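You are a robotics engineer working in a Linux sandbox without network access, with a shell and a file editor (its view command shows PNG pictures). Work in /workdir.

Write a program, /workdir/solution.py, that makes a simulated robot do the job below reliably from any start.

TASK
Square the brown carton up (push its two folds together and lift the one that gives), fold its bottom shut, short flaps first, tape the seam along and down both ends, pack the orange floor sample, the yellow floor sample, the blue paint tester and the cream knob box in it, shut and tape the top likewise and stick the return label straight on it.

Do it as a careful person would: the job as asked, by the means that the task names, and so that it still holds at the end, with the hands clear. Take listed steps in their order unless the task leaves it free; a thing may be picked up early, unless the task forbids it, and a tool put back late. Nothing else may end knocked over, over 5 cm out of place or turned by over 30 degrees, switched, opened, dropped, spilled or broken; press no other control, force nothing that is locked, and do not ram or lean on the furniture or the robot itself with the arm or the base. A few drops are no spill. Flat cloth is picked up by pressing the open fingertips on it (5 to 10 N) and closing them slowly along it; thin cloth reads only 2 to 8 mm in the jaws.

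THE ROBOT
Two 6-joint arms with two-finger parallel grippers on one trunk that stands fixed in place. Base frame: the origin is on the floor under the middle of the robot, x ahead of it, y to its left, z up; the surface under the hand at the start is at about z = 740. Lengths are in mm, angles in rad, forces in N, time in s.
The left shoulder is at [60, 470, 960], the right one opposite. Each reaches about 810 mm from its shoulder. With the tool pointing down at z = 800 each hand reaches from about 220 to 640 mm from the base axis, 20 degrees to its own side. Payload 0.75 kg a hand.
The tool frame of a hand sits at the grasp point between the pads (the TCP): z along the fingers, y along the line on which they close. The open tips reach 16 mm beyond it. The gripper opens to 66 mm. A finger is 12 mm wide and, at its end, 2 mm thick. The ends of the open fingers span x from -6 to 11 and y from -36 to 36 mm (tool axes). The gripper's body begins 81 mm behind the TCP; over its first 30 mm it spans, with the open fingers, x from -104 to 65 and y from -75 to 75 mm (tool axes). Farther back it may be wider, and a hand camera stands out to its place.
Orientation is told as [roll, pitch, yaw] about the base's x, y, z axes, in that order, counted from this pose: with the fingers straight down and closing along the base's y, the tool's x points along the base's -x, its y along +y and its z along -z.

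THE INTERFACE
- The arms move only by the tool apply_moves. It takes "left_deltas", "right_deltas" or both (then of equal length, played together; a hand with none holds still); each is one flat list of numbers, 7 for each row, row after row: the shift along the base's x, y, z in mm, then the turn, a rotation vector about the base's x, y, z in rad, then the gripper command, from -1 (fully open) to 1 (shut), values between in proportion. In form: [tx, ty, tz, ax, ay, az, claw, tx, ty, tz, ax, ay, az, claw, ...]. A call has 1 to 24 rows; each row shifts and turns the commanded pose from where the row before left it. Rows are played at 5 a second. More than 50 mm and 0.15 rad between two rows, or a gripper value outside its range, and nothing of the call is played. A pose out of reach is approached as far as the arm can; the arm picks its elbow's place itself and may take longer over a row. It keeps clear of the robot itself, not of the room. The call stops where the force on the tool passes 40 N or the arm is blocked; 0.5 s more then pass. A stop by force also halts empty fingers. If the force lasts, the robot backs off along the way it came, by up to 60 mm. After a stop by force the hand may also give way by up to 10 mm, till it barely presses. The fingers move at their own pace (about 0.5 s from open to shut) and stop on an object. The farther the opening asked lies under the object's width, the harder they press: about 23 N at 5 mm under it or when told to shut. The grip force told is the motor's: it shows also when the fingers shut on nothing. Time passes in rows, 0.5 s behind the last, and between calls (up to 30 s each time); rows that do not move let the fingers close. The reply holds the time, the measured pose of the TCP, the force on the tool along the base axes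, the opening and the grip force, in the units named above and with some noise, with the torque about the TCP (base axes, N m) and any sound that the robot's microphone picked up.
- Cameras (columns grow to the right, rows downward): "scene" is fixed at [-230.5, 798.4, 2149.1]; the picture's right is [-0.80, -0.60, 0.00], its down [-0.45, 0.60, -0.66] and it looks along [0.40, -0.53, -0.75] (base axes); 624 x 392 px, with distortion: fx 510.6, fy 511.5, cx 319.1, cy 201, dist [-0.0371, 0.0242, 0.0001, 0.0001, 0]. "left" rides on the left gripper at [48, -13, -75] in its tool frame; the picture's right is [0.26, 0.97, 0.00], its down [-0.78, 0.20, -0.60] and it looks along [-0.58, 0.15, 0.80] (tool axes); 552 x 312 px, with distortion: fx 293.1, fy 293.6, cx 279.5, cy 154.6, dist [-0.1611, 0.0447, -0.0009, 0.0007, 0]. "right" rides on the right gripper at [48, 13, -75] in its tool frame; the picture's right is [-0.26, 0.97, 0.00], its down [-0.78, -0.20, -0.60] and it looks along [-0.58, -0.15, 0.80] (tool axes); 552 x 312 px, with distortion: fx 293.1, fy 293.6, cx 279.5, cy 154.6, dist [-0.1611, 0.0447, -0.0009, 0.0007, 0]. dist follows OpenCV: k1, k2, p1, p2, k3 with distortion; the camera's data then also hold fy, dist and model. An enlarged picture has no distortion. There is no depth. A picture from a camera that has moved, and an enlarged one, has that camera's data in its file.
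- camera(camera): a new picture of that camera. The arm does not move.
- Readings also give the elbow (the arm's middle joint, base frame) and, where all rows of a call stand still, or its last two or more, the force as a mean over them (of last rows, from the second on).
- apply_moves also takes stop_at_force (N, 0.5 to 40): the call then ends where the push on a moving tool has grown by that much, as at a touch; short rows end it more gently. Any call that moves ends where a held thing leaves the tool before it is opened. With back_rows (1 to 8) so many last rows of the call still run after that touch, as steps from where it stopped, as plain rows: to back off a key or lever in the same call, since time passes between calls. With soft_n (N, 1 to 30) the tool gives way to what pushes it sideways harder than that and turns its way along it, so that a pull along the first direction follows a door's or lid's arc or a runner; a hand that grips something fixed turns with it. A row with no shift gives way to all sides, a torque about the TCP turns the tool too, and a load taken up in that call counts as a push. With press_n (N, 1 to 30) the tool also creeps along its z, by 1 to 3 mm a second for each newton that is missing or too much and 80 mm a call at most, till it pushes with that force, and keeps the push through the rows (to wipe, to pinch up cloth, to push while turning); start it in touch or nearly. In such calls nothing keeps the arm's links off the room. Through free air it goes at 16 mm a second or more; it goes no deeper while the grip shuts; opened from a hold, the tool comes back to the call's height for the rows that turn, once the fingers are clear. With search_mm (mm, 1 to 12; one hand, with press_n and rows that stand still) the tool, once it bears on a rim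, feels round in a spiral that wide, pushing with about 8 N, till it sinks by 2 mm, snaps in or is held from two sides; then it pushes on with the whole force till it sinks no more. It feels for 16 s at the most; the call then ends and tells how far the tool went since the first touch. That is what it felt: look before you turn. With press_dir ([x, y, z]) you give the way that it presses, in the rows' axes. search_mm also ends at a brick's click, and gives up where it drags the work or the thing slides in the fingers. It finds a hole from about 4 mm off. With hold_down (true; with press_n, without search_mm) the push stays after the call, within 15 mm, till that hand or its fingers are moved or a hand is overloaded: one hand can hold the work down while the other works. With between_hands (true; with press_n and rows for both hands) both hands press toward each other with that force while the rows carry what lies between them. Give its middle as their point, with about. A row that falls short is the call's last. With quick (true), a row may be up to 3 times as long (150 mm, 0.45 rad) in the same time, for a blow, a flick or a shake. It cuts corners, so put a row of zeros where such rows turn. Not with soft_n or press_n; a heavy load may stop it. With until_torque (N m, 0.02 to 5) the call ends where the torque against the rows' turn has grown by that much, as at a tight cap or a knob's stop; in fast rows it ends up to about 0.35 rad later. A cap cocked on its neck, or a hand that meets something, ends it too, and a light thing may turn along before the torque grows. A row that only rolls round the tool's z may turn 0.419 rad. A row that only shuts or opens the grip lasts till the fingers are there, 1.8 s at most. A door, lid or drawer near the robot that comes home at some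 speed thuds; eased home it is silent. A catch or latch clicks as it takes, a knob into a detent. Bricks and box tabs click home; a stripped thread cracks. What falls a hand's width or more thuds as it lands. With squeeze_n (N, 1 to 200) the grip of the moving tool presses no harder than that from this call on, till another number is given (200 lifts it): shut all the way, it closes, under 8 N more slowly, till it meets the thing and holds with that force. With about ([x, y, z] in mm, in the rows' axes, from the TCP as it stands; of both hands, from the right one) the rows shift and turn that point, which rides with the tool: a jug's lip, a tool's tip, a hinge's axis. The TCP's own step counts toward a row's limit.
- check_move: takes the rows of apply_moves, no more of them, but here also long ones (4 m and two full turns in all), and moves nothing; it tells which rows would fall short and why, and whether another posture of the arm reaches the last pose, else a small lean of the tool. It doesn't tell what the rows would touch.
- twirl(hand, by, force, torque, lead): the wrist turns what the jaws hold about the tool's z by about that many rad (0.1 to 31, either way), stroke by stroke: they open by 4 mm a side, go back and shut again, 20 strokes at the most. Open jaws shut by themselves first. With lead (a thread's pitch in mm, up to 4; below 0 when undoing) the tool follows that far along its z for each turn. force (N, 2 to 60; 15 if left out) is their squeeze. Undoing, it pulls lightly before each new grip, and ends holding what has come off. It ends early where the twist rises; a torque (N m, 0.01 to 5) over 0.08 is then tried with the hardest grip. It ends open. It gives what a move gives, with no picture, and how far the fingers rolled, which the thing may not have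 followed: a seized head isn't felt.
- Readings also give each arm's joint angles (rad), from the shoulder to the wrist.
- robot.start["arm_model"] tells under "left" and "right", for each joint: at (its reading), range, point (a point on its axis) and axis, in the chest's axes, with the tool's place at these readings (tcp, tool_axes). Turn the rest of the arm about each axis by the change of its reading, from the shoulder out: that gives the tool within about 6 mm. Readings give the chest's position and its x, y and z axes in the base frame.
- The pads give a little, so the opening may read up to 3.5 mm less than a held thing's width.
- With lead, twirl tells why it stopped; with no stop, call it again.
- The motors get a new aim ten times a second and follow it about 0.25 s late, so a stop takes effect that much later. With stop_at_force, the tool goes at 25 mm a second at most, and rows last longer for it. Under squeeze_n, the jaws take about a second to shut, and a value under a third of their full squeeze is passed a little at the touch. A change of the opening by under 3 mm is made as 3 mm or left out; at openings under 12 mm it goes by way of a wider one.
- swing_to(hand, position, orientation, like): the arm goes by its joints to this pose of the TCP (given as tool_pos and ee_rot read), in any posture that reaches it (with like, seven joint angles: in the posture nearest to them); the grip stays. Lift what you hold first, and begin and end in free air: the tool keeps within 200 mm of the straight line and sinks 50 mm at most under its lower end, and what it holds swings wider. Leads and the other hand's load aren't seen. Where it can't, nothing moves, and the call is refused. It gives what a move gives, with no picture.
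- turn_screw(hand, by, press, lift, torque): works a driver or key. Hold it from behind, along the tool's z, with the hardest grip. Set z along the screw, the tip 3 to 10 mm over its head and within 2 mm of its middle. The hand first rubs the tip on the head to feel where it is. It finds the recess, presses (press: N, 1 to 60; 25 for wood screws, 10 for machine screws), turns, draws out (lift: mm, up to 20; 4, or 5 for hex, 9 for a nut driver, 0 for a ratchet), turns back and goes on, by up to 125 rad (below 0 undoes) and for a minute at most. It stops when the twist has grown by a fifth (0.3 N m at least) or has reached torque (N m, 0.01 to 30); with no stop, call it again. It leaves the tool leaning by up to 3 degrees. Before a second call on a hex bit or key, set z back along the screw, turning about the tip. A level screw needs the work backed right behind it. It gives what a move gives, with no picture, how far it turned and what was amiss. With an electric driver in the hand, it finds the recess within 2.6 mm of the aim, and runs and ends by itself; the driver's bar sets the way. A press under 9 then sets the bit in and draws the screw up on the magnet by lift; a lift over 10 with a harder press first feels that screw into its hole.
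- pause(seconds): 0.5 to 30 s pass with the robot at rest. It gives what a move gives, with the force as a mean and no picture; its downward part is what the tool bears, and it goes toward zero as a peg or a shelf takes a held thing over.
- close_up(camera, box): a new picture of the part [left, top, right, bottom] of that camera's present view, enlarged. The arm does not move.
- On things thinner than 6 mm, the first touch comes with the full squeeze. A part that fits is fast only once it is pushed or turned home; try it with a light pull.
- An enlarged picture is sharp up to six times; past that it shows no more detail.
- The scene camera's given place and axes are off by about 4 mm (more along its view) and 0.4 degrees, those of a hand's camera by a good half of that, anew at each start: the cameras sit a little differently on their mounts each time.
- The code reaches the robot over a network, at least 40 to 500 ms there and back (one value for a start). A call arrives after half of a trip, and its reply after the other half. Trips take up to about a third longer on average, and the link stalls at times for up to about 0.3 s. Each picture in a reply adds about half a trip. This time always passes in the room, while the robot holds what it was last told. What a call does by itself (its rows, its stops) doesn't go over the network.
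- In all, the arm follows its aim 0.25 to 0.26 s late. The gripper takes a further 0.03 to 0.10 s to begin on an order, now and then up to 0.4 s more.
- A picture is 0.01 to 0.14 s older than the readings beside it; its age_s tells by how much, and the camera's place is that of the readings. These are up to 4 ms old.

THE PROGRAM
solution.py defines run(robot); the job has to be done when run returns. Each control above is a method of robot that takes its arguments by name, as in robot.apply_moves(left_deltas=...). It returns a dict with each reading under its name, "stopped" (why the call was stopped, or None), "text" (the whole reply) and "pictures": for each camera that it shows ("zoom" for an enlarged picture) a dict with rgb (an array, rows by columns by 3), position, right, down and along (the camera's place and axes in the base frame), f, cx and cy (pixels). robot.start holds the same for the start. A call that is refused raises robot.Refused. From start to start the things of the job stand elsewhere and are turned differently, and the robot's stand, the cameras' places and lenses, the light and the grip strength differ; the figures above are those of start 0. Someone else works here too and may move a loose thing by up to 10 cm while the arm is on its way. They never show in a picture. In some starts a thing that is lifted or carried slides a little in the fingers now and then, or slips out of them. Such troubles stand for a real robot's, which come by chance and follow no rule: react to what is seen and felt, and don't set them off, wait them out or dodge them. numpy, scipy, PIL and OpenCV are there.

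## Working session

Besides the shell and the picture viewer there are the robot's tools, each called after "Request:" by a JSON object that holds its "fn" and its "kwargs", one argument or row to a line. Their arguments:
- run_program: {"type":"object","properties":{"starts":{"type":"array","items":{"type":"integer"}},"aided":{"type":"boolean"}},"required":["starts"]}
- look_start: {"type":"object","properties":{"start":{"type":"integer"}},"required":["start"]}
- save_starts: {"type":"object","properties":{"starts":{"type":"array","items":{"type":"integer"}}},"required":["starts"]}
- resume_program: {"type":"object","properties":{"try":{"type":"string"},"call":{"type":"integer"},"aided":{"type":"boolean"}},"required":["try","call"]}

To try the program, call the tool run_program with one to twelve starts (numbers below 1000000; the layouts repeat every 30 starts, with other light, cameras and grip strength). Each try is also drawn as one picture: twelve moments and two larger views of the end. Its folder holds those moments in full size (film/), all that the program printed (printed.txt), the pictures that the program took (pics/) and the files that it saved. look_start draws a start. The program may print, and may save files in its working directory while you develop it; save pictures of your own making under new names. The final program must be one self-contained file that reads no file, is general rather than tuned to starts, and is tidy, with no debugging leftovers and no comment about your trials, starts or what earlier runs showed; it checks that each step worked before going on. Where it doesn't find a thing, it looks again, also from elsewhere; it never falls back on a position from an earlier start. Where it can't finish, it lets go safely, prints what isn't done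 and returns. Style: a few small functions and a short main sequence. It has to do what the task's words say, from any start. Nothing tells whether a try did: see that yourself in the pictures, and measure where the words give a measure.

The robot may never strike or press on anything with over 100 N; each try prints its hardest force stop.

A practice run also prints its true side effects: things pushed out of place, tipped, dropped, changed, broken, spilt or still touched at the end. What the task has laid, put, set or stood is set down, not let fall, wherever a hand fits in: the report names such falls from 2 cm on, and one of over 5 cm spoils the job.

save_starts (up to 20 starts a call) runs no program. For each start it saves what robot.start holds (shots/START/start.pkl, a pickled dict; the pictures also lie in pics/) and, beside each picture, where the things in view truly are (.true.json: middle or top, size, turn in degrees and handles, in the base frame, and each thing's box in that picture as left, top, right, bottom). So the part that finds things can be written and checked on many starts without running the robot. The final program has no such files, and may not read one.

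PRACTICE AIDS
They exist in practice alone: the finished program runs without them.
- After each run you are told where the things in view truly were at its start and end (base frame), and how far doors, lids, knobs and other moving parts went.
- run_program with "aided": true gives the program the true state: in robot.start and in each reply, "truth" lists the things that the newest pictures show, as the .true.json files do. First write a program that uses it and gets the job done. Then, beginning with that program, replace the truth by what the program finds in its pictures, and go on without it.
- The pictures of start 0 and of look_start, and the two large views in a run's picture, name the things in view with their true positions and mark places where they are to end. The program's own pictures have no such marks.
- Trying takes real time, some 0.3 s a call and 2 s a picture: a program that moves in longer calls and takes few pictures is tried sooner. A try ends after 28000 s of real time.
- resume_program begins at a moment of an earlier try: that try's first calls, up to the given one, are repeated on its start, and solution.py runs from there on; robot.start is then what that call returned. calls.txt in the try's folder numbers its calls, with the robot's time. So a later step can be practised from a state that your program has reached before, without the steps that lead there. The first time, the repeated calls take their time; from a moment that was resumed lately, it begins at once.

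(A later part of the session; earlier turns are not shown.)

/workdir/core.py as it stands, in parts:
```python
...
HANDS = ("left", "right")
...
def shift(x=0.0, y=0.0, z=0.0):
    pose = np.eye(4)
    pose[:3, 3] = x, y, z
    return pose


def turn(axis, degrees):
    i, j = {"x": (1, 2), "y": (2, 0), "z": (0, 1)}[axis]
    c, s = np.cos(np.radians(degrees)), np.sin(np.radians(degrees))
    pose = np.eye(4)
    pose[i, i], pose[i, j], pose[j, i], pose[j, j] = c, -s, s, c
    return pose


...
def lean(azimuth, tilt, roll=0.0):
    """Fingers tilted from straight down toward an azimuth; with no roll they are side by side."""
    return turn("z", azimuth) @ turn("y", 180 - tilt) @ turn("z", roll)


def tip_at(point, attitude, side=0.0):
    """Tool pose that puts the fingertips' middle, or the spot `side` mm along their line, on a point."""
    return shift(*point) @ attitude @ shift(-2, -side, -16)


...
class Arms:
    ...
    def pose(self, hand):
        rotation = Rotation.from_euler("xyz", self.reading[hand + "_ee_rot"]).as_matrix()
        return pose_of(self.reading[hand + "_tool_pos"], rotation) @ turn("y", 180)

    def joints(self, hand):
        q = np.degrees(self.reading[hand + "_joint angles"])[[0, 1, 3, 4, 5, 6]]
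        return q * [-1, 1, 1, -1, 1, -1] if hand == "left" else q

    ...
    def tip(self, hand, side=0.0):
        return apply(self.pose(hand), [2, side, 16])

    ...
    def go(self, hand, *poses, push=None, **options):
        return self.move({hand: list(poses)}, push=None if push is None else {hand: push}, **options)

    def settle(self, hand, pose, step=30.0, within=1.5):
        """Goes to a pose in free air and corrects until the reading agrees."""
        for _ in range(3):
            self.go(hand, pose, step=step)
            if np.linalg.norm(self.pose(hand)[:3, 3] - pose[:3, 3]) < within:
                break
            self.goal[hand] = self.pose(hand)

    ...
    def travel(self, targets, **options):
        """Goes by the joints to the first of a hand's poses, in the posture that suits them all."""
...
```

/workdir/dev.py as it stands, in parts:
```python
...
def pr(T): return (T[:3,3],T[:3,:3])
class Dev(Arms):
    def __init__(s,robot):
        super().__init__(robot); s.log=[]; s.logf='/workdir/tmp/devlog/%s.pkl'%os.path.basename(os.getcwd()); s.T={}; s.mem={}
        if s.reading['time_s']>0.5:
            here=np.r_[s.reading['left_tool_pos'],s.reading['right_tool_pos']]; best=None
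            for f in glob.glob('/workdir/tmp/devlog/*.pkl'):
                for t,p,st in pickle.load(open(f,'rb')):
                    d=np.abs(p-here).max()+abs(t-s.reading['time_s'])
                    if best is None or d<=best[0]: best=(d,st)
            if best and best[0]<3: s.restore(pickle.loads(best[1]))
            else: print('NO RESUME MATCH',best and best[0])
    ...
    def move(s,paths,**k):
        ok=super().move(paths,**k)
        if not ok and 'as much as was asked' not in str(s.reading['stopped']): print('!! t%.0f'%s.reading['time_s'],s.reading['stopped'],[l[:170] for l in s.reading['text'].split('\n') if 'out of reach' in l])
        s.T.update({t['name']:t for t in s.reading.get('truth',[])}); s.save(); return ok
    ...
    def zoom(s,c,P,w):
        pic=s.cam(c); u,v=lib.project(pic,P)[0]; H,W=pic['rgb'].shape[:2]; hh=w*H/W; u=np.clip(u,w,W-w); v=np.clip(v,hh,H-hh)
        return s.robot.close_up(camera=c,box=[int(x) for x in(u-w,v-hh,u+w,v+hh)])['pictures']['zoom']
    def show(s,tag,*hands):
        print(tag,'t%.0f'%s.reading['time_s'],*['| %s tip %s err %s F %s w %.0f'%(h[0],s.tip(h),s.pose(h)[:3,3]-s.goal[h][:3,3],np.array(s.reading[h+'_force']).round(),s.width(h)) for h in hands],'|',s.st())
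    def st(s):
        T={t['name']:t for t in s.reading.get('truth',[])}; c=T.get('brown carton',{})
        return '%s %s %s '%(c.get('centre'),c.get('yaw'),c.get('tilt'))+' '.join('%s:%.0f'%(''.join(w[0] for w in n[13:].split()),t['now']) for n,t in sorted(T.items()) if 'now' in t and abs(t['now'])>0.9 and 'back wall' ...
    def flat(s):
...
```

View /workdir/tmp/a.png

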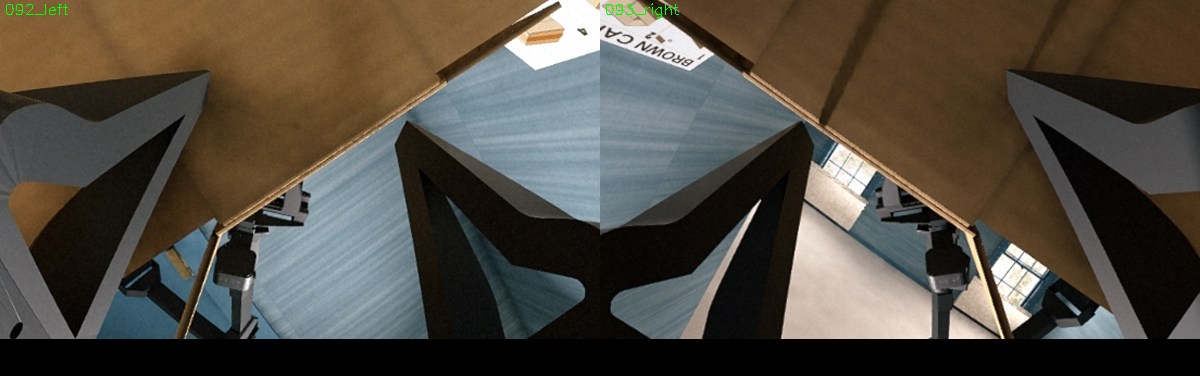

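Request:
{"fn": "resume_program", "kwargs": {
  "try": "035_start20",
  "call": 58,
  "aided": true
}}

```text
start 20: the program ran to its end; ended at 137 s after 17 calls; force stops 0; side effects: sample carton is still touched; sample carton right is still touched; sample carton left is still touched; picture: runs/038_start20/film.png
truly, at the start (base frame, mm): brown carton middle [428.0, 70.0, 742.0], turned -90.0 degrees; orange floor sample middle [304.0, 298.0, 750.0], turned 29.0 degrees; brown carton inside top [383.0, 70.0, 823.0], turned -90.0 degrees; yellow floor sample middle [416.0, 275.0, 750.0], turned -92.0 degrees; blue paint tester middle [637.0, 248.0, 760.0], turned 18.0 degrees; cream knob box middle [484.0, 366.0, 759.0], turned -83.0 degrees; return label middle [648.0, -200.0, 815.0], turned -90.0 degrees; brown carton back bottom flap middle [337.0, -90.0, 751.0], turned to 0.0 degrees (shut 90.0, open 0.0); brown carton front bottom flap middle [337.0, 70.0, 742.0], turned to 0.0 degrees (shut 90.0, open 0.0); brown carton back wall middle [428.0, -90.0, 751.0], turned to 178.0 degrees (shut 90.0, open 0.0); brown carton left bottom flap middle [341.0, 100.0, 748.0], turned to 0.0 degrees (shut 90.0, open 0.0); brown carton left wall middle [428.0, 100.0, 748.0], turned to 2.0 degrees (shut 90.0, open 0.0); brown carton left top flap middle [515.0, 100.0, 748.0], turned to 0.0 degrees (shut 90.0, open 0.0); brown carton back top flap middle [519.0, -90.0, 751.0], turned to 0.0 degrees (shut 90.0, open 0.0); brown carton front top flap middle [519.0, 70.0, 742.0], turned to 0.0 degrees (shut 90.0, open 0.0); red tape gun middle [452.0, -318.0, 769.0], turned 5.0 degrees
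truly, at the end (base frame, mm): orange floor sample middle [304.0, 298.0, 750.0], turned 29.0 degrees; brown carton inside top [407.0, 22.0, 875.0], turned -96.0 degrees; yellow floor sample middle [416.0, 275.0, 750.0], turned -92.0 degrees; blue paint tester middle [637.0, 248.0, 760.0], turned 18.0 degrees; cream knob box middle [484.0, 366.0, 759.0], turned -83.0 degrees; brown carton right wall middle [448.0, -9.0, 823.0], turned to 135.0 degrees (shut 90.0, open 0.0); brown carton right bottom flap middle [361.0, -4.0, 823.0], turned to -4.0 degrees (shut 90.0, open 0.0); brown carton left wall middle [465.0, 161.0, 964.0], turned to 135.0 degrees (shut 90.0, open 0.0); brown carton left bottom flap middle [378.0, 172.0, 964.0], turned to -2.9 degrees (shut 90.0, open 0.0); brown carton right top flap middle [535.0, -18.0, 822.0], turned to 0.4 degrees (shut 90.0, open 0.0); brown carton front bottom flap middle [365.0, 79.0, 813.0], turned to 0.5 degrees (shut 90.0, open 0.0); brown carton back wall middle [457.0, 82.0, 974.0], turned to 45.0 degrees (shut 90.0, open 0.0); brown carton left top flap middle [552.0, 153.0, 964.0], turned to -0.2 degrees (shut 90.0, open 0.0); brown carton front top flap middle [547.0, 61.0, 813.0], turned to 0.5 degrees (shut 90.0, open 0.0); brown carton back bottom flap middle [373.0, 74.0, 993.0], turned to -36.4 degrees (shut 90.0, open 0.0); brown carton back top flap middle [548.0, 73.0, 975.0], turned to -0.1 degrees (shut 90.0, open 0.0)
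truly, parts that move: brown carton back bottom flap turns from 90 (shut) to 0 (open) degrees: 0 at the start, -36.4 to 0 on the way, -36.4 at the end; brown carton front bottom flap turns from 90 (shut) to 0 (open) degrees: 0 at the start, 0 to 0.5 on the way, 0.5 at the end; brown carton back wall turns from 90 (shut) to 0 (open) degrees: 178 at the start, 45 to 178 on the way, 45 at the end; brown carton left bottom flap turns from 90 (shut) to 0 (open) degrees: 0 at the start, -2.9 to 0 on the way, -2.9 at the end; brown carton left wall turns from 90 (shut) to 0 (open) degrees: 2 at the start, 2 to 135 on the way, 135 at the end; brown carton left top flap turns from 90 (shut) to 0 (open) degrees: 0 at the start, -0.2 to 0 on the way, -0.2 at the end; brown carton back top flap turns from 90 (shut) to 0 (open) degrees: 0 at the start, -0.1 to 0 on the way, -0.1 at the end; brown carton front top flap turns from 90 (shut) to 0 (open) degrees: 0 at the start, 0 to 0.5 on the way, 0.5 at the end
(9, 0) t116 | l tip [461.  181.2 845.5] err [1.9 1.1 0.5] F [ 6.  7. -6.] w 66 | r tip [459.1 -44.5 846.7] err [0.1 1.4 1.6] F [ 4. -4. -4.] w 66 | None None None bbf:-36 lbf:-3 lw:93 rbf:-4 rw:93
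(9, 8) t118 | l tip [461.1 181.2 853.4] err [2.  1.1 0.4] F [ 6.  8. -6.] w 66 | r tip [459.  -44.7 854. ] err [0.  1.3 1. ] F [ 4. -5. -4.] w 66 | None None None bbf:-36 lbf:-3 lw:93 rbf:-4 rw:93
(12, 0) t123 | l tip [442.1 155.2 848. ] err [-16.1 -24.2   2.9] F [ 4.  0. -5.] w 66 | r tip [434.3 -18.4 850.6] err [-23.9  27.    5.3] F [ 5.  2. -5.] w 66 | None None None bbf:-36 lbf:-3 lw:133 rbf:-4 rw:133
(12, 8) t124 | l tip [442.2 154.7 855.9] err [-16.  -24.7   2.8] F [ 3. -0. -5.] w 66 | r tip [433.5 -18.8 858.7] err [-24.7  26.6   5.5] F [ 3.  2. -5.] w 66 | None None None bbf:-36 lbf:-3 lw:133 rbf:-4 rw:133
(15, 0) t129 | l tip [438.6 150.  849.2] err [-19.5 -29.3   4. ] F [ 5. -1. -6.] w 66 | r tip [429.1 -13.2 853.3] err [-29.   32.1   8. ] F [ 4.  2. -5.] w 66 | None None None bbf:-36 lbf:-3 lw:135 rbf:-4 rw:135
(15, 8) t130 | l tip [438.1 149.3 857.5] err [-19.9 -30.    4.3] F [ 5. -0. -6.] w 66 | r tip [428.9 -13.5 860.6] err [-29.2  31.8   7.3] F [ 5.  2. -5.] w 66 | None None None bbf:-36 lbf:-3 lw:135 rbf:-4 rw:135
(20, 0) t136 | l tip [439.5 151.  848.8] err [-18.5 -28.3   3.6] F [ 6.  6. -6.] w 66 | r tip [427.3 -10.3 854.5] err [-30.6  34.8   9.1] F [ 3. -3. -4.] w 66 | None None None bbf:-36 lbf:-3 lw:135 rbf:-4 rw:135
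(20, 8) t137 | l tip [439.7 151.  857.2] err [-18.3 -28.3   4. ] F [ 6.  4. -6.] w 66 | r tip [427.1 -10.3 861.4] err [-30.8  34.8   8. ] F [ 4. -3. -4.] w 66 | None None None bbf:-36 lbf:-3 lw:135 rbf:-4 rw:135
```

```bash
cd /workdir; cat > solution.py <<'E'
import sys
sys.path.insert(0,'/workdir')
from dev import *
def run(robot):
    a=Dev(robot); h='right'
    for nm,att,w,side in(('+x',lean(70,30,0),50,0),('-x',lean(70,-20,0),50,0),('vert',lean(70,0,0),50,0),('outer',lean(70,30,90),0,0)):
        p=np.array([430,0,752.]); a.opening[h]=w
        a.travel({h:[tip_at(p+[0,0,50],att)]}); a.settle(h,tip_at(p+[0,0,12],att))
        a.go(h,tip_at(p+[0,0,-3],att),step=3,free=False); P=a.pose(h)
        a.go(h,P,push=[0,0,-10],free=False); a.show(nm,h)
        a.go(h,shift(y=20)@P,step=3,free=False); a.show(nm,h)
        a.go(h,P,step=3,free=False); a.show(nm,h)
        a.go(h,P,push=[0,0,0],free=False); a.go(h,shift(z=50)@P)
E
```

```text
(no output)
```

Request:
{"fn": "run_program", "kwargs": {
  "starts": [20],
  "aided": true
}}

```text
start 20: the program ran to its end; ended at 59 s after 39 calls; force stops 0; side effects: none; picture: runs/039_start20/film.png
truly, at the start (base frame, mm): brown carton middle [428.0, 70.0, 742.0], turned -90.0 degrees; orange floor sample middle [304.0, 298.0, 750.0], turned 29.0 degrees; brown carton inside top [383.0, 70.0, 823.0], turned -90.0 degrees; yellow floor sample middle [416.0, 275.0, 750.0], turned -92.0 degrees; blue paint tester middle [637.0, 248.0, 760.0], turned 18.0 degrees; cream knob box middle [484.0, 366.0, 759.0], turned -83.0 degrees; return label middle [648.0, -200.0, 815.0], turned -90.0 degrees; brown carton back bottom flap middle [337.0, -90.0, 751.0], turned to 0.0 degrees (shut 90.0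, open 0.0); brown carton front bottom flap middle [337.0, 70.0, 742.0], turned to 0.0 degrees (shut 90.0, open 0.0); brown carton back wall middle [428.0, -90.0, 751.0], turned to 178.0 degrees (shut 90.0, open 0.0); brown carton left bottom flap middle [341.0, 100.0, 748.0], turned to 0.0 degrees (shut 90.0, open 0.0); brown carton left wall middle [428.0, 100.0, 748.0], turned to 2.0 degrees (shut 90.0, open 0.0); brown carton left top flap middle [515.0, 100.0, 748.0], turned to 0.0 degrees (shut 90.0, open 0.0); brown carton back top flap middle [519.0, -90.0, 751.0], turned to 0.0 degrees (shut 90.0, open 0.0); brown carton front top flap middle [519.0, 70.0, 742.0], turned to 0.0 degrees (shut 90.0, open 0.0); red tape gun middle [452.0, -318.0, 769.0], turned 5.0 degrees
truly, at the end (base frame, mm): brown carton middle [429.0, 78.0, 742.0], turned -91.0 degrees; orange floor sample middle [304.0, 298.0, 750.0], turned 29.0 degrees; brown carton inside top [384.0, 78.0, 823.0], turned -91.0 degrees; yellow floor sample middle [416.0, 275.0, 750.0], turned -92.0 degrees; blue paint tester middle [637.0, 248.0, 760.0], turned 18.0 degrees; cream knob box middle [484.0, 366.0, 759.0], turned -83.0 degrees; return label middle [648.0, -200.0, 815.0], turned -90.0 degrees; brown carton back wall middle [426.0, -82.0, 751.0], turned to 178.0 degrees (shut 90.0, open 0.0); brown carton back top flap middle [518.0, -84.0, 751.0], turned to 0.0 degrees (shut 90.0, open 0.0); brown carton left wall middle [430.0, 108.0, 748.0], turned to 2.0 degrees (shut 90.0, open 0.0); brown carton back bottom flap middle [335.0, -81.0, 751.0], turned to 0.0 degrees (shut 90.0, open 0.0); brown carton front top flap middle [520.0, 76.0, 742.0], turned to 0.1 degrees (shut 90.0, open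 0.0); brown carton front bottom flap middle [338.0, 79.0, 742.0], turned to 0.1 degrees (shut 90.0, open 0.0); brown carton left top flap middle [517.0, 106.0, 748.0], turned to 0.0 degrees (shut 90.0, open 0.0); brown carton left bottom flap middle [342.0, 109.0, 748.0], turned to 0.0 degrees (shut 90.0, open 0.0); red tape gun middle [452.0, -318.0, 769.0], turned 5.0 degrees
truly, parts that move: brown carton back bottom flap turns from 90 (shut) to 0 (open) degrees: 0 at the start, 0 to 0 on the way, 0 at the end; brown carton front bottom flap turns from 90 (shut) to 0 (open) degrees: 0 at the start, 0 to 0.1 on the way, 0.1 at the end; brown carton back wall turns from 90 (shut) to 0 (open) degrees: 178 at the start, 178 to 178 on the way, 178 at the end; brown carton left bottom flap turns from 90 (shut) to 0 (open) degrees: 0 at the start, 0 to 0 on the way, 0 at the end; brown carton left wall turns from 90 (shut) to 0 (open) degrees: 2 at the start, 2 to 2 on the way, 2 at the end; brown carton left top flap turns from 90 (shut) to 0 (open) degrees: 0 at the start, 0 to 0 on the way, 0 at the end; brown carton back top flap turns from 90 (shut) to 0 (open) degrees: 0 at the start, 0 to 0 on the way, 0 at the end; brown carton front top flap turns from 90 (shut) to 0 (open) degrees: 0 at the start, 0 to 0.1 on the way, 0.1 at the end
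+x t10 | r tip [432.7   2.1 756.6] err [-0.4 -0.4  0. ] F [0. 1. 4.] w 50 | [431.0, 74.0, 742.0] -90.0 0 lw:2
+x t12 | r tip [439.2  14.1 756. ] err [ 6.  -8.2 -0.6] F [ -6. -11.  18.] w 50 | [439.0, 85.0, 742.0] -91.0 0 lw:2
+x t14 | r tip [430.7   4.4 756.4] err [-2.4  1.8 -0.3] F [5. 8. 7.] w 50 | [430.0, 76.0, 742.0] -91.0 0 lw:2
!! t20 None ['right hand out of reach, approached as far as the arm can: row 1 (row 1: joint 2 at its end (1 is at the shoulder); short by 10.0 mm and 0.017 rad)']
!! t21 None ['right hand out of reach, approached as far as the arm can: row 2 (row 2: joint 2 at its end (1 is at the shoulder); short by 12.0 mm and 0.0 rad)']
!! t22 None ['right hand out of reach, approached as far as the arm can: row 1 (row 1: joint 2 at its end (1 is at the shoulder); short by 5.0 mm and 0.0 rad)']
!! t23 None ['right hand out of reach, approached as far as the arm can: row 2 (row 2: joint 2 at its end (1 is at the shoulder); short by 3.0 mm and 0.0 rad)']
-x t25 | r tip [385.2 -59.9 757.1] err [ -4.4  -3.3 -14.3] F [ 5.  7. -1.] w 50 | [430.0, 76.0, 742.0] -91.0 0 lw:2
!! t25 None ['right hand out of reach, approached as far as the arm can: row 1 (row 1: joint 2 at its end (1 is at the shoulder); short by 5.0 mm and 0.017 rad)']
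-x t25 | r tip [385.1 -59.9 757. ] err [0. 0. 0.] F [ 5.  7. -0.] w 50 | [430.0, 76.0, 742.0] -91.0 0 lw:2
-x t27 | r tip [390.3 -55.6 773. ] err [0.4 0.8 1.8] F [ 3.  3. -2.] w 50 | [430.0, 76.0, 742.0] -91.0 0 lw:2
vert t38 | r tip [431.1   1.3 751.9] err [ 0.   0.1 -0.1] F [ 7. 10.  9.] w 50 | [430.0, 76.0, 742.0] -91.0 0 lw:2
!! t39 None ['right hand out of reach, approached as far as the arm can: row 3 (row 3: joint 2 at its end (1 is at the shoulder); short by 5.0 mm and 0.0 rad)']
vert t39 | r tip [431.2   1.3 751.7] err [0. 0. 0.] F [-5. -9. 13.] w 50 | [430.0, 76.0, 742.0] -91.0 0 lw:2
vert t40 | r tip [431.1   1.4 751.7] err [ 0.1  0.2 -0.3] F [ 7.  7. 13.] w 50 | [430.0, 76.0, 742.0] -91.0 0 lw:2
outer t52 | r tip [433.7   1.4 753.5] err [0.5 0.4 0. ] F [2. 2. 4.] w 0 | [431.0, 76.0, 742.0] -91.0 0 lw:2
outer t54 | r tip [439.7  12.1 752.7] err [ 6.5 -8.9 -0.7] F [ -6. -10.  18.] w 0 | [437.0, 87.0, 742.0] -91.0 0 lw:2
outer t56 | r tip [431.9   3.1 753.6] err [-1.2  2.1  0.1] F [6. 7. 8.] w 0 | [429.0, 78.0, 742.0] -91.0 0 lw:2
```

```bash
cd /workdir; python3 - <<'E'
d=open('/workdir/dev.py').read()
d=d.replace("""        return '%s %s %s '%(c.get('centre'),c.get('yaw'),c.get('tilt'))+""","""        w=' '.join('%s%s'%(n[13].upper(),[int(x) for x in t['centre']]) for n,t in T.items() if n.endswith('wall') and n[13] in 'lr') if s.walls else ''
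        return '%s %s %s %s '%(c.get('centre'),c.get('yaw'),c.get('tilt'),w)+""").replace("class Dev(Arms):\n","class Dev(Arms):\n    walls=False\n")
open('/workdir/dev.py','w').write(d)
E
cat > solution.py <<'E'
import sys
sys.path.insert(0,'/workdir')
from dev import *
SG={'left':1,'right':-1}
def run(robot):
    a=Dev(robot); a.walls=True
    def Cs(s): return shift(469*(1-s)+410*s,67*(1-s)-20*s,823+s*47+45*np.sin(np.pi*s)**0.6)@turn('y',90*s)
    H=lambda h,C,d=0: C@tip_at([-10,SG[h]*(113+d),15],turn('y',-45)@lean(-90*SG[h],55,180))
    a.opening={'left':66,'right':66}
    a.go('left',shift(y=20,z=100)@a.goal['left'])
    S=np.linspace(0,1,13)
    a.travel({h:[shift(z=110)@H(h,Cs(0),70)]+[H(h,Cs(s)) for s in S] for h in HANDS}); print(a.joints('left'),a.joints('right'))
    a.move({h:[H(h,Cs(0),50),H(h,Cs(0),12)] for h in HANDS}); a.move({h:[H(h,Cs(0),8)] for h in HANDS}); a.show('near',*HANDS)
    P={h:[0,-7*SG[h],0] for h in HANDS}
    a.move({h:[H(h,Cs(0),0)] for h in HANDS},step=3,free=False); a.move({h:[H(h,Cs(0),0)] for h in HANDS},push=P,free=False); a.show('squeeze',*HANDS)
    for z in (5,10,20):
        a.move({h:[shift(z=z)@H(h,Cs(0))] for h in HANDS},step=3,free=False); a.show(z,*HANDS)
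E
```

```text
(no output)
```

Request:
{"fn": "resume_program", "kwargs": {
  "try": "034_start20",
  "call": 51,
  "aided": true
}}

```text
start 20: the program ran to its end; ended at 122 s after 11 calls; force stops 0; side effects: sample carton right is still touched; sample carton left is still touched; picture: runs/040_start20/film.png
truly, at the start (base frame, mm): brown carton middle [428.0, 70.0, 742.0], turned -90.0 degrees; orange floor sample middle [304.0, 298.0, 750.0], turned 29.0 degrees; brown carton inside top [383.0, 70.0, 823.0], turned -90.0 degrees; yellow floor sample middle [416.0, 275.0, 750.0], turned -92.0 degrees; blue paint tester middle [637.0, 248.0, 760.0], turned 18.0 degrees; cream knob box middle [484.0, 366.0, 759.0], turned -83.0 degrees; return label middle [648.0, -200.0, 815.0], turned -90.0 degrees; brown carton back bottom flap middle [337.0, -90.0, 751.0], turned to 0.0 degrees (shut 90.0, open 0.0); brown carton front bottom flap middle [337.0, 70.0, 742.0], turned to 0.0 degrees (shut 90.0, open 0.0); brown carton back wall middle [428.0, -90.0, 751.0], turned to 178.0 degrees (shut 90.0, open 0.0); brown carton left bottom flap middle [341.0, 100.0, 748.0], turned to 0.0 degrees (shut 90.0, open 0.0); brown carton left wall middle [428.0, 100.0, 748.0], turned to 2.0 degrees (shut 90.0, open 0.0); brown carton left top flap middle [515.0, 100.0, 748.0], turned to 0.0 degrees (shut 90.0, open 0.0); brown carton back top flap middle [519.0, -90.0, 751.0], turned to 0.0 degrees (shut 90.0, open 0.0); brown carton front top flap middle [519.0, 70.0, 742.0], turned to 0.0 degrees (shut 90.0, open 0.0); red tape gun middle [452.0, -318.0, 769.0], turned 5.0 degrees
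truly, at the end (base frame, mm): brown carton middle [468.0, 66.0, 742.0], turned -90.0 degrees; orange floor sample middle [304.0, 298.0, 750.0], turned 29.0 degrees; brown carton inside top [423.0, 66.0, 823.0], turned -90.0 degrees; yellow floor sample middle [416.0, 275.0, 750.0], turned -92.0 degrees; blue paint tester middle [637.0, 248.0, 760.0], turned 18.0 degrees; cream knob box middle [484.0, 366.0, 759.0], turned -83.0 degrees; return label middle [648.0, -200.0, 815.0], turned -90.0 degrees; brown carton right wall middle [467.0, -43.0, 824.0], turned to 91.8 degrees (shut 90.0, open 0.0); brown carton left wall middle [468.0, 180.0, 824.0], turned to 91.8 degrees (shut 90.0, open 0.0); brown carton right bottom flap middle [380.0, -46.0, 824.0], turned to -4.0 degrees (shut 90.0, open 0.0); brown carton left bottom flap middle [381.0, 183.0, 824.0], turned to -2.9 degrees (shut 90.0, open 0.0); brown carton left top flap middle [556.0, 180.0, 824.0], turned to -0.2 degrees (shut 90.0, open 0.0); brown carton right top flap middle [555.0, -43.0, 823.0], turned to 0.5 degrees (shut 90.0, open 0.0); brown carton back wall middle [468.0, 71.0, 905.0], turned to 88.2 degrees (shut 90.0, open 0.0); brown carton back bottom flap middle [384.0, 71.0, 929.0], turned to -36.4 degrees (shut 90.0, open 0.0); brown carton back top flap middle [559.0, 71.0, 905.0], turned to -0.1 degrees (shut 90.0, open 0.0)
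truly, parts that move: brown carton back bottom flap turns from 90 (shut) to 0 (open) degrees: 0 at the start, -36.4 to 0 on the way, -36.4 at the end; brown carton front bottom flap turns from 90 (shut) to 0 (open) degrees: 0 at the start, 0 to 0.3 on the way, 0.3 at the end; brown carton back wall turns from 90 (shut) to 0 (open) degrees: 178 at the start, 87.7 to 178 on the way, 88.2 at the end; brown carton left bottom flap turns from 90 (shut) to 0 (open) degrees: 0 at the start, -2.9 to 0 on the way, -2.9 at the end; brown carton left wall turns from 90 (shut) to 0 (open) degrees: 2 at the start, 2 to 92.3 on the way, 91.8 at the end; brown carton left top flap turns from 90 (shut) to 0 (open) degrees: 0 at the start, -0.2 to 0 on the way, -0.2 at the end; brown carton back top flap turns from 90 (shut) to 0 (open) degrees: 0 at the start, -0.1 to 0 on the way, -0.1 at the end; brown carton front top flap turns from 90 (shut) to 0 (open) degrees: 0 at the start, 0 to 0 on the way, 0 at the end
[ -8.    9.1 126.  -94.   49.1  -2. ] [ 29.5  15.3 116.7 111.1  33.4  -0.5]
near t116 | l tip [459.8 188.9 837. ] err [ 0.7  0.8 -0.9] F [-3.  2.  2.] w 66 | r tip [461.8 -54.8 837. ] err [ 2.7 -0.7 -0.9] F [-4. -3.  3.] w 66 | [469.0, 64.0, 742.0] -90.0 0 R[468, -45, 824] L[469, 179, 824] bbf:-36 lbf:-3 lw:92 rbf:-4 rw:92
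squeeze t118 | l tip [463.  184.6 838.5] err [3.9 4.5 0.6] F [-4. 11.  2.] w 66 | r tip [463.6 -50.  836. ] err [ 4.4 -3.9 -1.9] F [ -3. -14.   3.] w 66 | [469.0, 66.0, 742.0] -91.0 0 R[467, -43, 824] L[470, 181, 824] bbf:-36 lbf:-3 lw:92 rbf:-4 rw:92
5 t119 | l tip [463.3 184.6 841. ] err [ 4.1  4.5 -1.9] F [ 2. 10. -6.] w 66 | r tip [462.1 -50.  837.3] err [ 3.1 -3.9 -5.5] F [ 2. -9. -6.] w 66 | [468.0, 66.0, 742.0] -91.0 0 R[467, -43, 824] L[469, 181, 824] bbf:-36 lbf:-3 lw:92 rbf:-4 rw:92
10 t120 | l tip [463.  185.  846.4] err [ 3.9  4.9 -1.5] F [ 4.  9. -5.] w 66 | r tip [463.  -49.5 843.3] err [ 4.  -3.4 -4.6] F [ 5. -6. -5.] w 66 | [469.0, 66.0, 742.0] -91.0 0 R[467, -42, 824] L[470, 181, 824] bbf:-36 lbf:-3 lw:92 rbf:-4 rw:92
20 t122 | l tip [463.2 184.5 857.4] err [ 4.1  4.4 -0.5] F [ 4.  7. -5.] w 66 | r tip [463.1 -50.3 853.7] err [ 4.  -4.2 -4.1] F [ 5. -6. -5.] w 66 | [468.0, 66.0, 742.0] -90.0 0 R[467, -43, 824] L[468, 180, 824] bbf:-36 lbf:-3 lw:92 rbf:-4 rw:92
```

```bash
cd /workdir; cat > solution.py <<'E'
import sys
sys.path.insert(0,'/workdir')
from dev import *
def run(robot):
    a=Dev(robot); h='left'
    for nm,att,w,p in(('+x',lean(-70,30,0),50,[430,90,752.]),('-x',lean(-70,30,180),50,[430,90,752.]),('flap',lean(-70,30,0),30,[345,90,752.])):
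        p=np.array(p); a.opening[h]=w
        a.travel({h:[tip_at(p+[0,0,80],att)]}); a.settle(h,tip_at(p+[0,0,12],att))
        a.go(h,tip_at(p+[0,0,-3],att),step=3,free=False); P=a.pose(h)
        a.go(h,P,push=[0,0,-10],free=False); a.show(nm,h)
        a.go(h,shift(y=-20)@P,step=3,free=False); a.show(nm,h)
        a.go(h,shift(y=5)@P,step=3,free=False); a.show(nm,h)
        a.go(h,P,push=[0,0,0],free=False); a.go(h,shift(z=80)@P)
E
```

```text
(no output)
```

Request:
{"fn": "run_program", "kwargs": {
  "starts": [20],
  "aided": true
}}

```text
start 20: the program ran to its end; ended at 61 s after 32 calls; force stops 0; side effects: none; picture: runs/041_start20/film.png
truly, at the start (base frame, mm): brown carton middle [428.0, 70.0, 742.0], turned -90.0 degrees; orange floor sample middle [304.0, 298.0, 750.0], turned 29.0 degrees; brown carton inside top [383.0, 70.0, 823.0], turned -90.0 degrees; yellow floor sample middle [416.0, 275.0, 750.0], turned -92.0 degrees; blue paint tester middle [637.0, 248.0, 760.0], turned 18.0 degrees; cream knob box middle [484.0, 366.0, 759.0], turned -83.0 degrees; return label middle [648.0, -200.0, 815.0], turned -90.0 degrees; brown carton back bottom flap middle [337.0, -90.0, 751.0], turned to 0.0 degrees (shut 90.0, open 0.0); brown carton front bottom flap middle [337.0, 70.0, 742.0], turned to 0.0 degrees (shut 90.0, open 0.0); brown carton back wall middle [428.0, -90.0, 751.0], turned to 178.0 degrees (shut 90.0, open 0.0); brown carton left bottom flap middle [341.0, 100.0, 748.0], turned to 0.0 degrees (shut 90.0, open 0.0); brown carton left wall middle [428.0, 100.0, 748.0], turned to 2.0 degrees (shut 90.0, open 0.0); brown carton left top flap middle [515.0, 100.0, 748.0], turned to 0.0 degrees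 (shut 90.0, open 0.0); brown carton back top flap middle [519.0, -90.0, 751.0], turned to 0.0 degrees (shut 90.0, open 0.0); brown carton front top flap middle [519.0, 70.0, 742.0], turned to 0.0 degrees (shut 90.0, open 0.0); red tape gun middle [452.0, -318.0, 769.0], turned 5.0 degrees
truly, at the end (base frame, mm): brown carton middle [425.0, 68.0, 742.0], turned -88.0 degrees; orange floor sample middle [304.0, 298.0, 750.0], turned 29.0 degrees; yellow floor sample middle [416.0, 275.0, 750.0], turned -92.0 degrees; blue paint tester middle [637.0, 248.0, 760.0], turned 18.0 degrees; cream knob box middle [484.0, 366.0, 759.0], turned -83.0 degrees; return label middle [648.0, -200.0, 815.0], turned -90.0 degrees; brown carton left bottom flap middle [337.0, 95.0, 748.0], turned to 0.4 degrees (shut 90.0, open 0.0); brown carton front bottom flap middle [334.0, 65.0, 742.0], turned to -0.0 degrees (shut 90.0, open 0.0); brown carton left wall middle [424.0, 98.0, 748.0], turned to 2.0 degrees (shut 90.0, open 0.0); brown carton left top flap middle [511.0, 101.0, 748.0], turned to 0.0 degrees (shut 90.0, open 0.0); brown carton front top flap middle [516.0, 71.0, 742.0], turned to 0.1 degrees (shut 90.0, open 0.0); brown carton back bottom flap middle [339.0, -95.0, 751.0], turned to 0.0 degrees (shut 90.0, open 0.0); brown carton back wall middle [431.0, -92.0, 751.0], turned to 178.0 degrees (shut 90.0, open 0.0); brown carton back top flap middle [522.0, -88.0, 751.0], turned to 0.0 degrees (shut 90.0, open 0.0); red tape gun middle [452.0, -318.0, 769.0], turned 5.0 degrees
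truly, parts that move: brown carton back bottom flap turns from 90 (shut) to 0 (open) degrees: 0 at the start, 0 to 0 on the way, 0 at the end; brown carton front bottom flap turns from 90 (shut) to 0 (open) degrees: 0 at the start, 0 to 0.1 on the way, -0 at the end; brown carton back wall turns from 90 (shut) to 0 (open) degrees: 178 at the start, 178 to 178 on the way, 178 at the end; brown carton left bottom flap turns from 90 (shut) to 0 (open) degrees: 0 at the start, 0 to 0.4 on the way, 0.4 at the end; brown carton left wall turns from 90 (shut) to 0 (open) degrees: 2 at the start, 2 to 2 on the way, 2 at the end; brown carton left top flap turns from 90 (shut) to 0 (open) degrees: 0 at the start, 0 to 0 on the way, 0 at the end; brown carton back top flap turns from 90 (shut) to 0 (open) degrees: 0 at the start, 0 to 0 on the way, 0 at the end; brown carton front top flap turns from 90 (shut) to 0 (open) degrees: 0 at the start, 0 to 0.1 on the way, 0.1 at the end
+x t10 | l tip [429.2  91.6 753. ] err [-1.2  1.3  0. ] F [ 4. -4.  5.] w 50 | [428.0, 71.0, 742.0] -90.0 0  lw:2
+x t12 | l tip [435.   81.4 752.7] err [ 4.6 11.  -0.3] F [-6. 11. 18.] w 50 | [433.0, 61.0, 742.0] -90.0 0  lw:2
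+x t15 | l tip [425.8  92.2 752.7] err [-4.4 -3.1 -0.3] F [ 5. -7.  5.] w 50 | [426.0, 69.0, 742.0] -89.0 0  lw:2
-x t32 | l tip [425.4  92.9 751.6] err [-3.7  2.7 -1.3] F [ 7. -5.  3.] w 50 | [425.0, 71.0, 742.0] -89.0 0  lw:2
-x t34 | l tip [432.7  80.8 751.4] err [ 3.5 10.5 -1.4] F [-7.  8. 14.] w 50 | [432.0, 60.0, 742.0] -89.0 0  lw:2
-x t37 | l tip [422.1  92.9 751.6] err [-6.9 -2.3 -1.2] F [ 6. -6.  3.] w 50 | [423.0, 70.0, 742.0] -88.0 0  lw:2
flap t54 | l tip [347.4  87.8 753.3] err [ 0.6 -0.7  0.1] F [ 1. -2.  2.] w 30 | [424.0, 69.0, 742.0] -88.0 0  lw:2
flap t56 | l tip [352.9  75.6 753.1] err [ 6.   7.  -0.1] F [-5. 10. 19.] w 30 | [429.0, 58.0, 742.0] -88.0 0  lw:2
flap t58 | l tip [344.3  91.6 753. ] err [-2.6 -1.9 -0.2] F [ 4. -5.  2.] w 30 | [422.0, 71.0, 742.0] -88.0 0  lw:2
```

```bash
cd /workdir; tail -7 runs/040_start20/calls.txt; cat > solution.py <<'E'
import sys
sys.path.insert(0,'/workdir')
from dev import *
SG={'left':1,'right':-1}
def run(robot):
    a=Dev(robot); a.walls=True; G={h:a.goal[h] for h in HANDS}
    for d,st in(((-15,0,0),3),((0,0,0),3),((0,0,-20),10),((0,0,15),40),((0,0,15),40),((0,0,-20),3),((0,0,-10),0.5)):
        a.move({h:[shift(*d)@G[h]] for h in HANDS},step=st,free=False); a.show(d,*HANDS)
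    a.zoom('left',a.tip('left',33),60); a.zoom('right',a.tip('right',-33),60)
E
```

```text
56 115.2 s apply_moves
57 116.0 s apply_moves
58 117.2 s apply_moves
59 118.3 s apply_moves
60 119.3 s apply_moves
61 120.3 s apply_moves
62 121.7 s apply_moves
```

Request:
{"fn": "resume_program", "kwargs": {
  "try": "040_start20",
  "call": 59,
  "aided": true
}}

```text
start 20: the program ran to its end; ended at 133 s after 11 calls; force stops 0; side effects: sample carton right is still touched; sample carton left is still touched; picture: runs/042_start20/film.png
truly, at the start (base frame, mm): brown carton middle [428.0, 70.0, 742.0], turned -90.0 degrees; orange floor sample middle [304.0, 298.0, 750.0], turned 29.0 degrees; brown carton inside top [383.0, 70.0, 823.0], turned -90.0 degrees; yellow floor sample middle [416.0, 275.0, 750.0], turned -92.0 degrees; blue paint tester middle [637.0, 248.0, 760.0], turned 18.0 degrees; cream knob box middle [484.0, 366.0, 759.0], turned -83.0 degrees; return label middle [648.0, -200.0, 815.0], turned -90.0 degrees; brown carton back bottom flap middle [337.0, -90.0, 751.0], turned to 0.0 degrees (shut 90.0, open 0.0); brown carton front bottom flap middle [337.0, 70.0, 742.0], turned to 0.0 degrees (shut 90.0, open 0.0); brown carton back wall middle [428.0, -90.0, 751.0], turned to 178.0 degrees (shut 90.0, open 0.0); brown carton left bottom flap middle [341.0, 100.0, 748.0], turned to 0.0 degrees (shut 90.0, open 0.0); brown carton left wall middle [428.0, 100.0, 748.0], turned to 2.0 degrees (shut 90.0, open 0.0); brown carton left top flap middle [515.0, 100.0, 748.0], turned to 0.0 degrees (shut 90.0, open 0.0); brown carton back top flap middle [519.0, -90.0, 751.0], turned to 0.0 degrees (shut 90.0, open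 0.0); brown carton front top flap middle [519.0, 70.0, 742.0], turned to 0.0 degrees (shut 90.0, open 0.0); red tape gun middle [452.0, -318.0, 769.0], turned 5.0 degrees
truly, at the end (base frame, mm): brown carton middle [467.0, 67.0, 742.0], turned -90.0 degrees; orange floor sample middle [304.0, 298.0, 750.0], turned 29.0 degrees; brown carton inside top [423.0, 67.0, 823.0], turned -90.0 degrees; yellow floor sample middle [416.0, 275.0, 750.0], turned -92.0 degrees; blue paint tester middle [637.0, 248.0, 760.0], turned 18.0 degrees; cream knob box middle [484.0, 366.0, 759.0], turned -83.0 degrees; return label middle [648.0, -200.0, 815.0], turned -90.0 degrees; brown carton right wall middle [467.0, -42.0, 824.0], turned to 91.9 degrees (shut 90.0, open 0.0); brown carton left wall middle [468.0, 182.0, 824.0], turned to 91.9 degrees (shut 90.0, open 0.0); brown carton right bottom flap middle [380.0, -45.0, 824.0], turned to -4.0 degrees (shut 90.0, open 0.0); brown carton left bottom flap middle [381.0, 184.0, 824.0], turned to -2.9 degrees (shut 90.0, open 0.0); brown carton left top flap middle [555.0, 181.0, 824.0], turned to -0.2 degrees (shut 90.0, open 0.0); brown carton right top flap middle [554.0, -42.0, 823.0], turned to 0.4 degrees (shut 90.0, open 0.0); brown carton back wall middle [467.0, 72.0, 905.0], turned to 88.2 degrees (shut 90.0, open 0.0); brown carton back top flap middle [559.0, 72.0, 905.0], turned to -0.1 degrees (shut 90.0, open 0.0); brown carton front bottom flap middle [376.0, 67.0, 742.0], turned to 0.3 degrees (shut 90.0, open 0.0)
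truly, parts that move: brown carton back bottom flap turns from 90 (shut) to 0 (open) degrees: 0 at the start, -36.4 to 0 on the way, -36.4 at the end; brown carton front bottom flap turns from 90 (shut) to 0 (open) degrees: 0 at the start, 0 to 0.3 on the way, 0.3 at the end; brown carton back wall turns from 90 (shut) to 0 (open) degrees: 178 at the start, 87.6 to 178 on the way, 88.2 at the end; brown carton left bottom flap turns from 90 (shut) to 0 (open) degrees: 0 at the start, -2.9 to 0 on the way, -2.9 at the end; brown carton left wall turns from 90 (shut) to 0 (open) degrees: 2 at the start, 2 to 92.4 on the way, 91.9 at the end; brown carton left top flap turns from 90 (shut) to 0 (open) degrees: 0 at the start, -0.2 to 0 on the way, -0.2 at the end; brown carton back top flap turns from 90 (shut) to 0 (open) degrees: 0 at the start, -0.1 to 0 on the way, -0.1 at the end; brown carton front top flap turns from 90 (shut) to 0 (open) degrees: 0 at the start, 0 to 0 on the way, 0 at the end
(-15, 0, 0) t120 | l tip [449.2 184.7 838.7] err [5.1 4.6 0.8] F [ 6.  7. -5.] w 66 | r tip [448.8 -49.7 836. ] err [ 4.7 -3.6 -1.9] F [ 5. -6. -5.] w 66 | [468.0, 66.0, 742.0] -91.0 0 R[468, -43, 824] L[470, 181, 824] bbf:-36 lbf:-3 lw:92 rbf:-4 rw:92
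(0, 0, 0) t122 | l tip [461.3 185.2 839. ] err [2.1 5.1 1. ] F [-6. 10.  2.] w 66 | r tip [461.9 -49.2 838.6] err [ 2.9 -3.2  0.6] F [ -5. -13.   3.] w 66 | [468.0, 66.0, 742.0] -91.0 0 R[467, -42, 824] L[469, 182, 824] bbf:-36 lbf:-3 lw:92 rbf:-4 rw:92
(0, 0, -20) t123 | l tip [462.4 184.6 819.9] err [3.3 4.5 1.9] F [-4.  9.  2.] w 66 | r tip [463.  -49.7 820. ] err [ 3.9 -3.6  2. ] F [ -3. -13.   3.] w 66 | [468.0, 67.0, 742.0] -91.0 0 L[470, 182, 824] R[467, -42, 824] lbf:-3 lw:92 rbf:-4 rw:92
(0, 0, 15) t124 | l tip [464.5 185.  854.1] err [5.3 4.9 1.1] F [ 4.  6. -5.] w 66 | r tip [462.6 -49.4 849.6] err [ 3.6 -3.4 -3.4] F [ 5. -4. -5.] w 66 | [468.0, 66.0, 742.0] -90.0 0 R[467, -43, 824] L[468, 181, 824] bbf:-36 lbf:-3 lw:92 rbf:-4 rw:92
(0, 0, 15) t125 | l tip [463.8 185.  854.3] err [4.7 4.9 1.3] F [ 6.  6. -6.] w 66 | r tip [462.1 -49.5 850. ] err [ 3.1 -3.5 -2.9] F [ 4. -4. -4.] w 66 | [468.0, 66.0, 742.0] -90.0 0 R[467, -43, 824] L[468, 181, 824] bbf:-36 lbf:-3 lw:92 rbf:-4 rw:92
(0, 0, -20) t128 | l tip [462.2 185.3 820.2] err [3.1 5.2 2.2] F [-4. 11.  3.] w 66 | r tip [463.2 -49.3 819.7] err [ 4.2 -3.3  1.7] F [ -4. -12.   3.] w 66 | [468.0, 67.0, 742.0] -90.0 0 L[469, 182, 824] R[467, -41, 824] lbf:-3 lw:92 rbf:-4 rw:92
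(0, 0, -10) t133 | l tip [462.7 184.6 828.3] err [3.6 4.5 0.3] F [ 4.  7. -6.] w 66 | r tip [461.6 -50.1 824.2] err [ 2.5 -4.  -3.7] F [ 4. -4. -6.] w 66 | [467.0, 67.0, 742.0] -90.0 0 R[467, -42, 824] L[468, 182, 824] lbf:-3 lw:92 rbf:-4 rw:92
```

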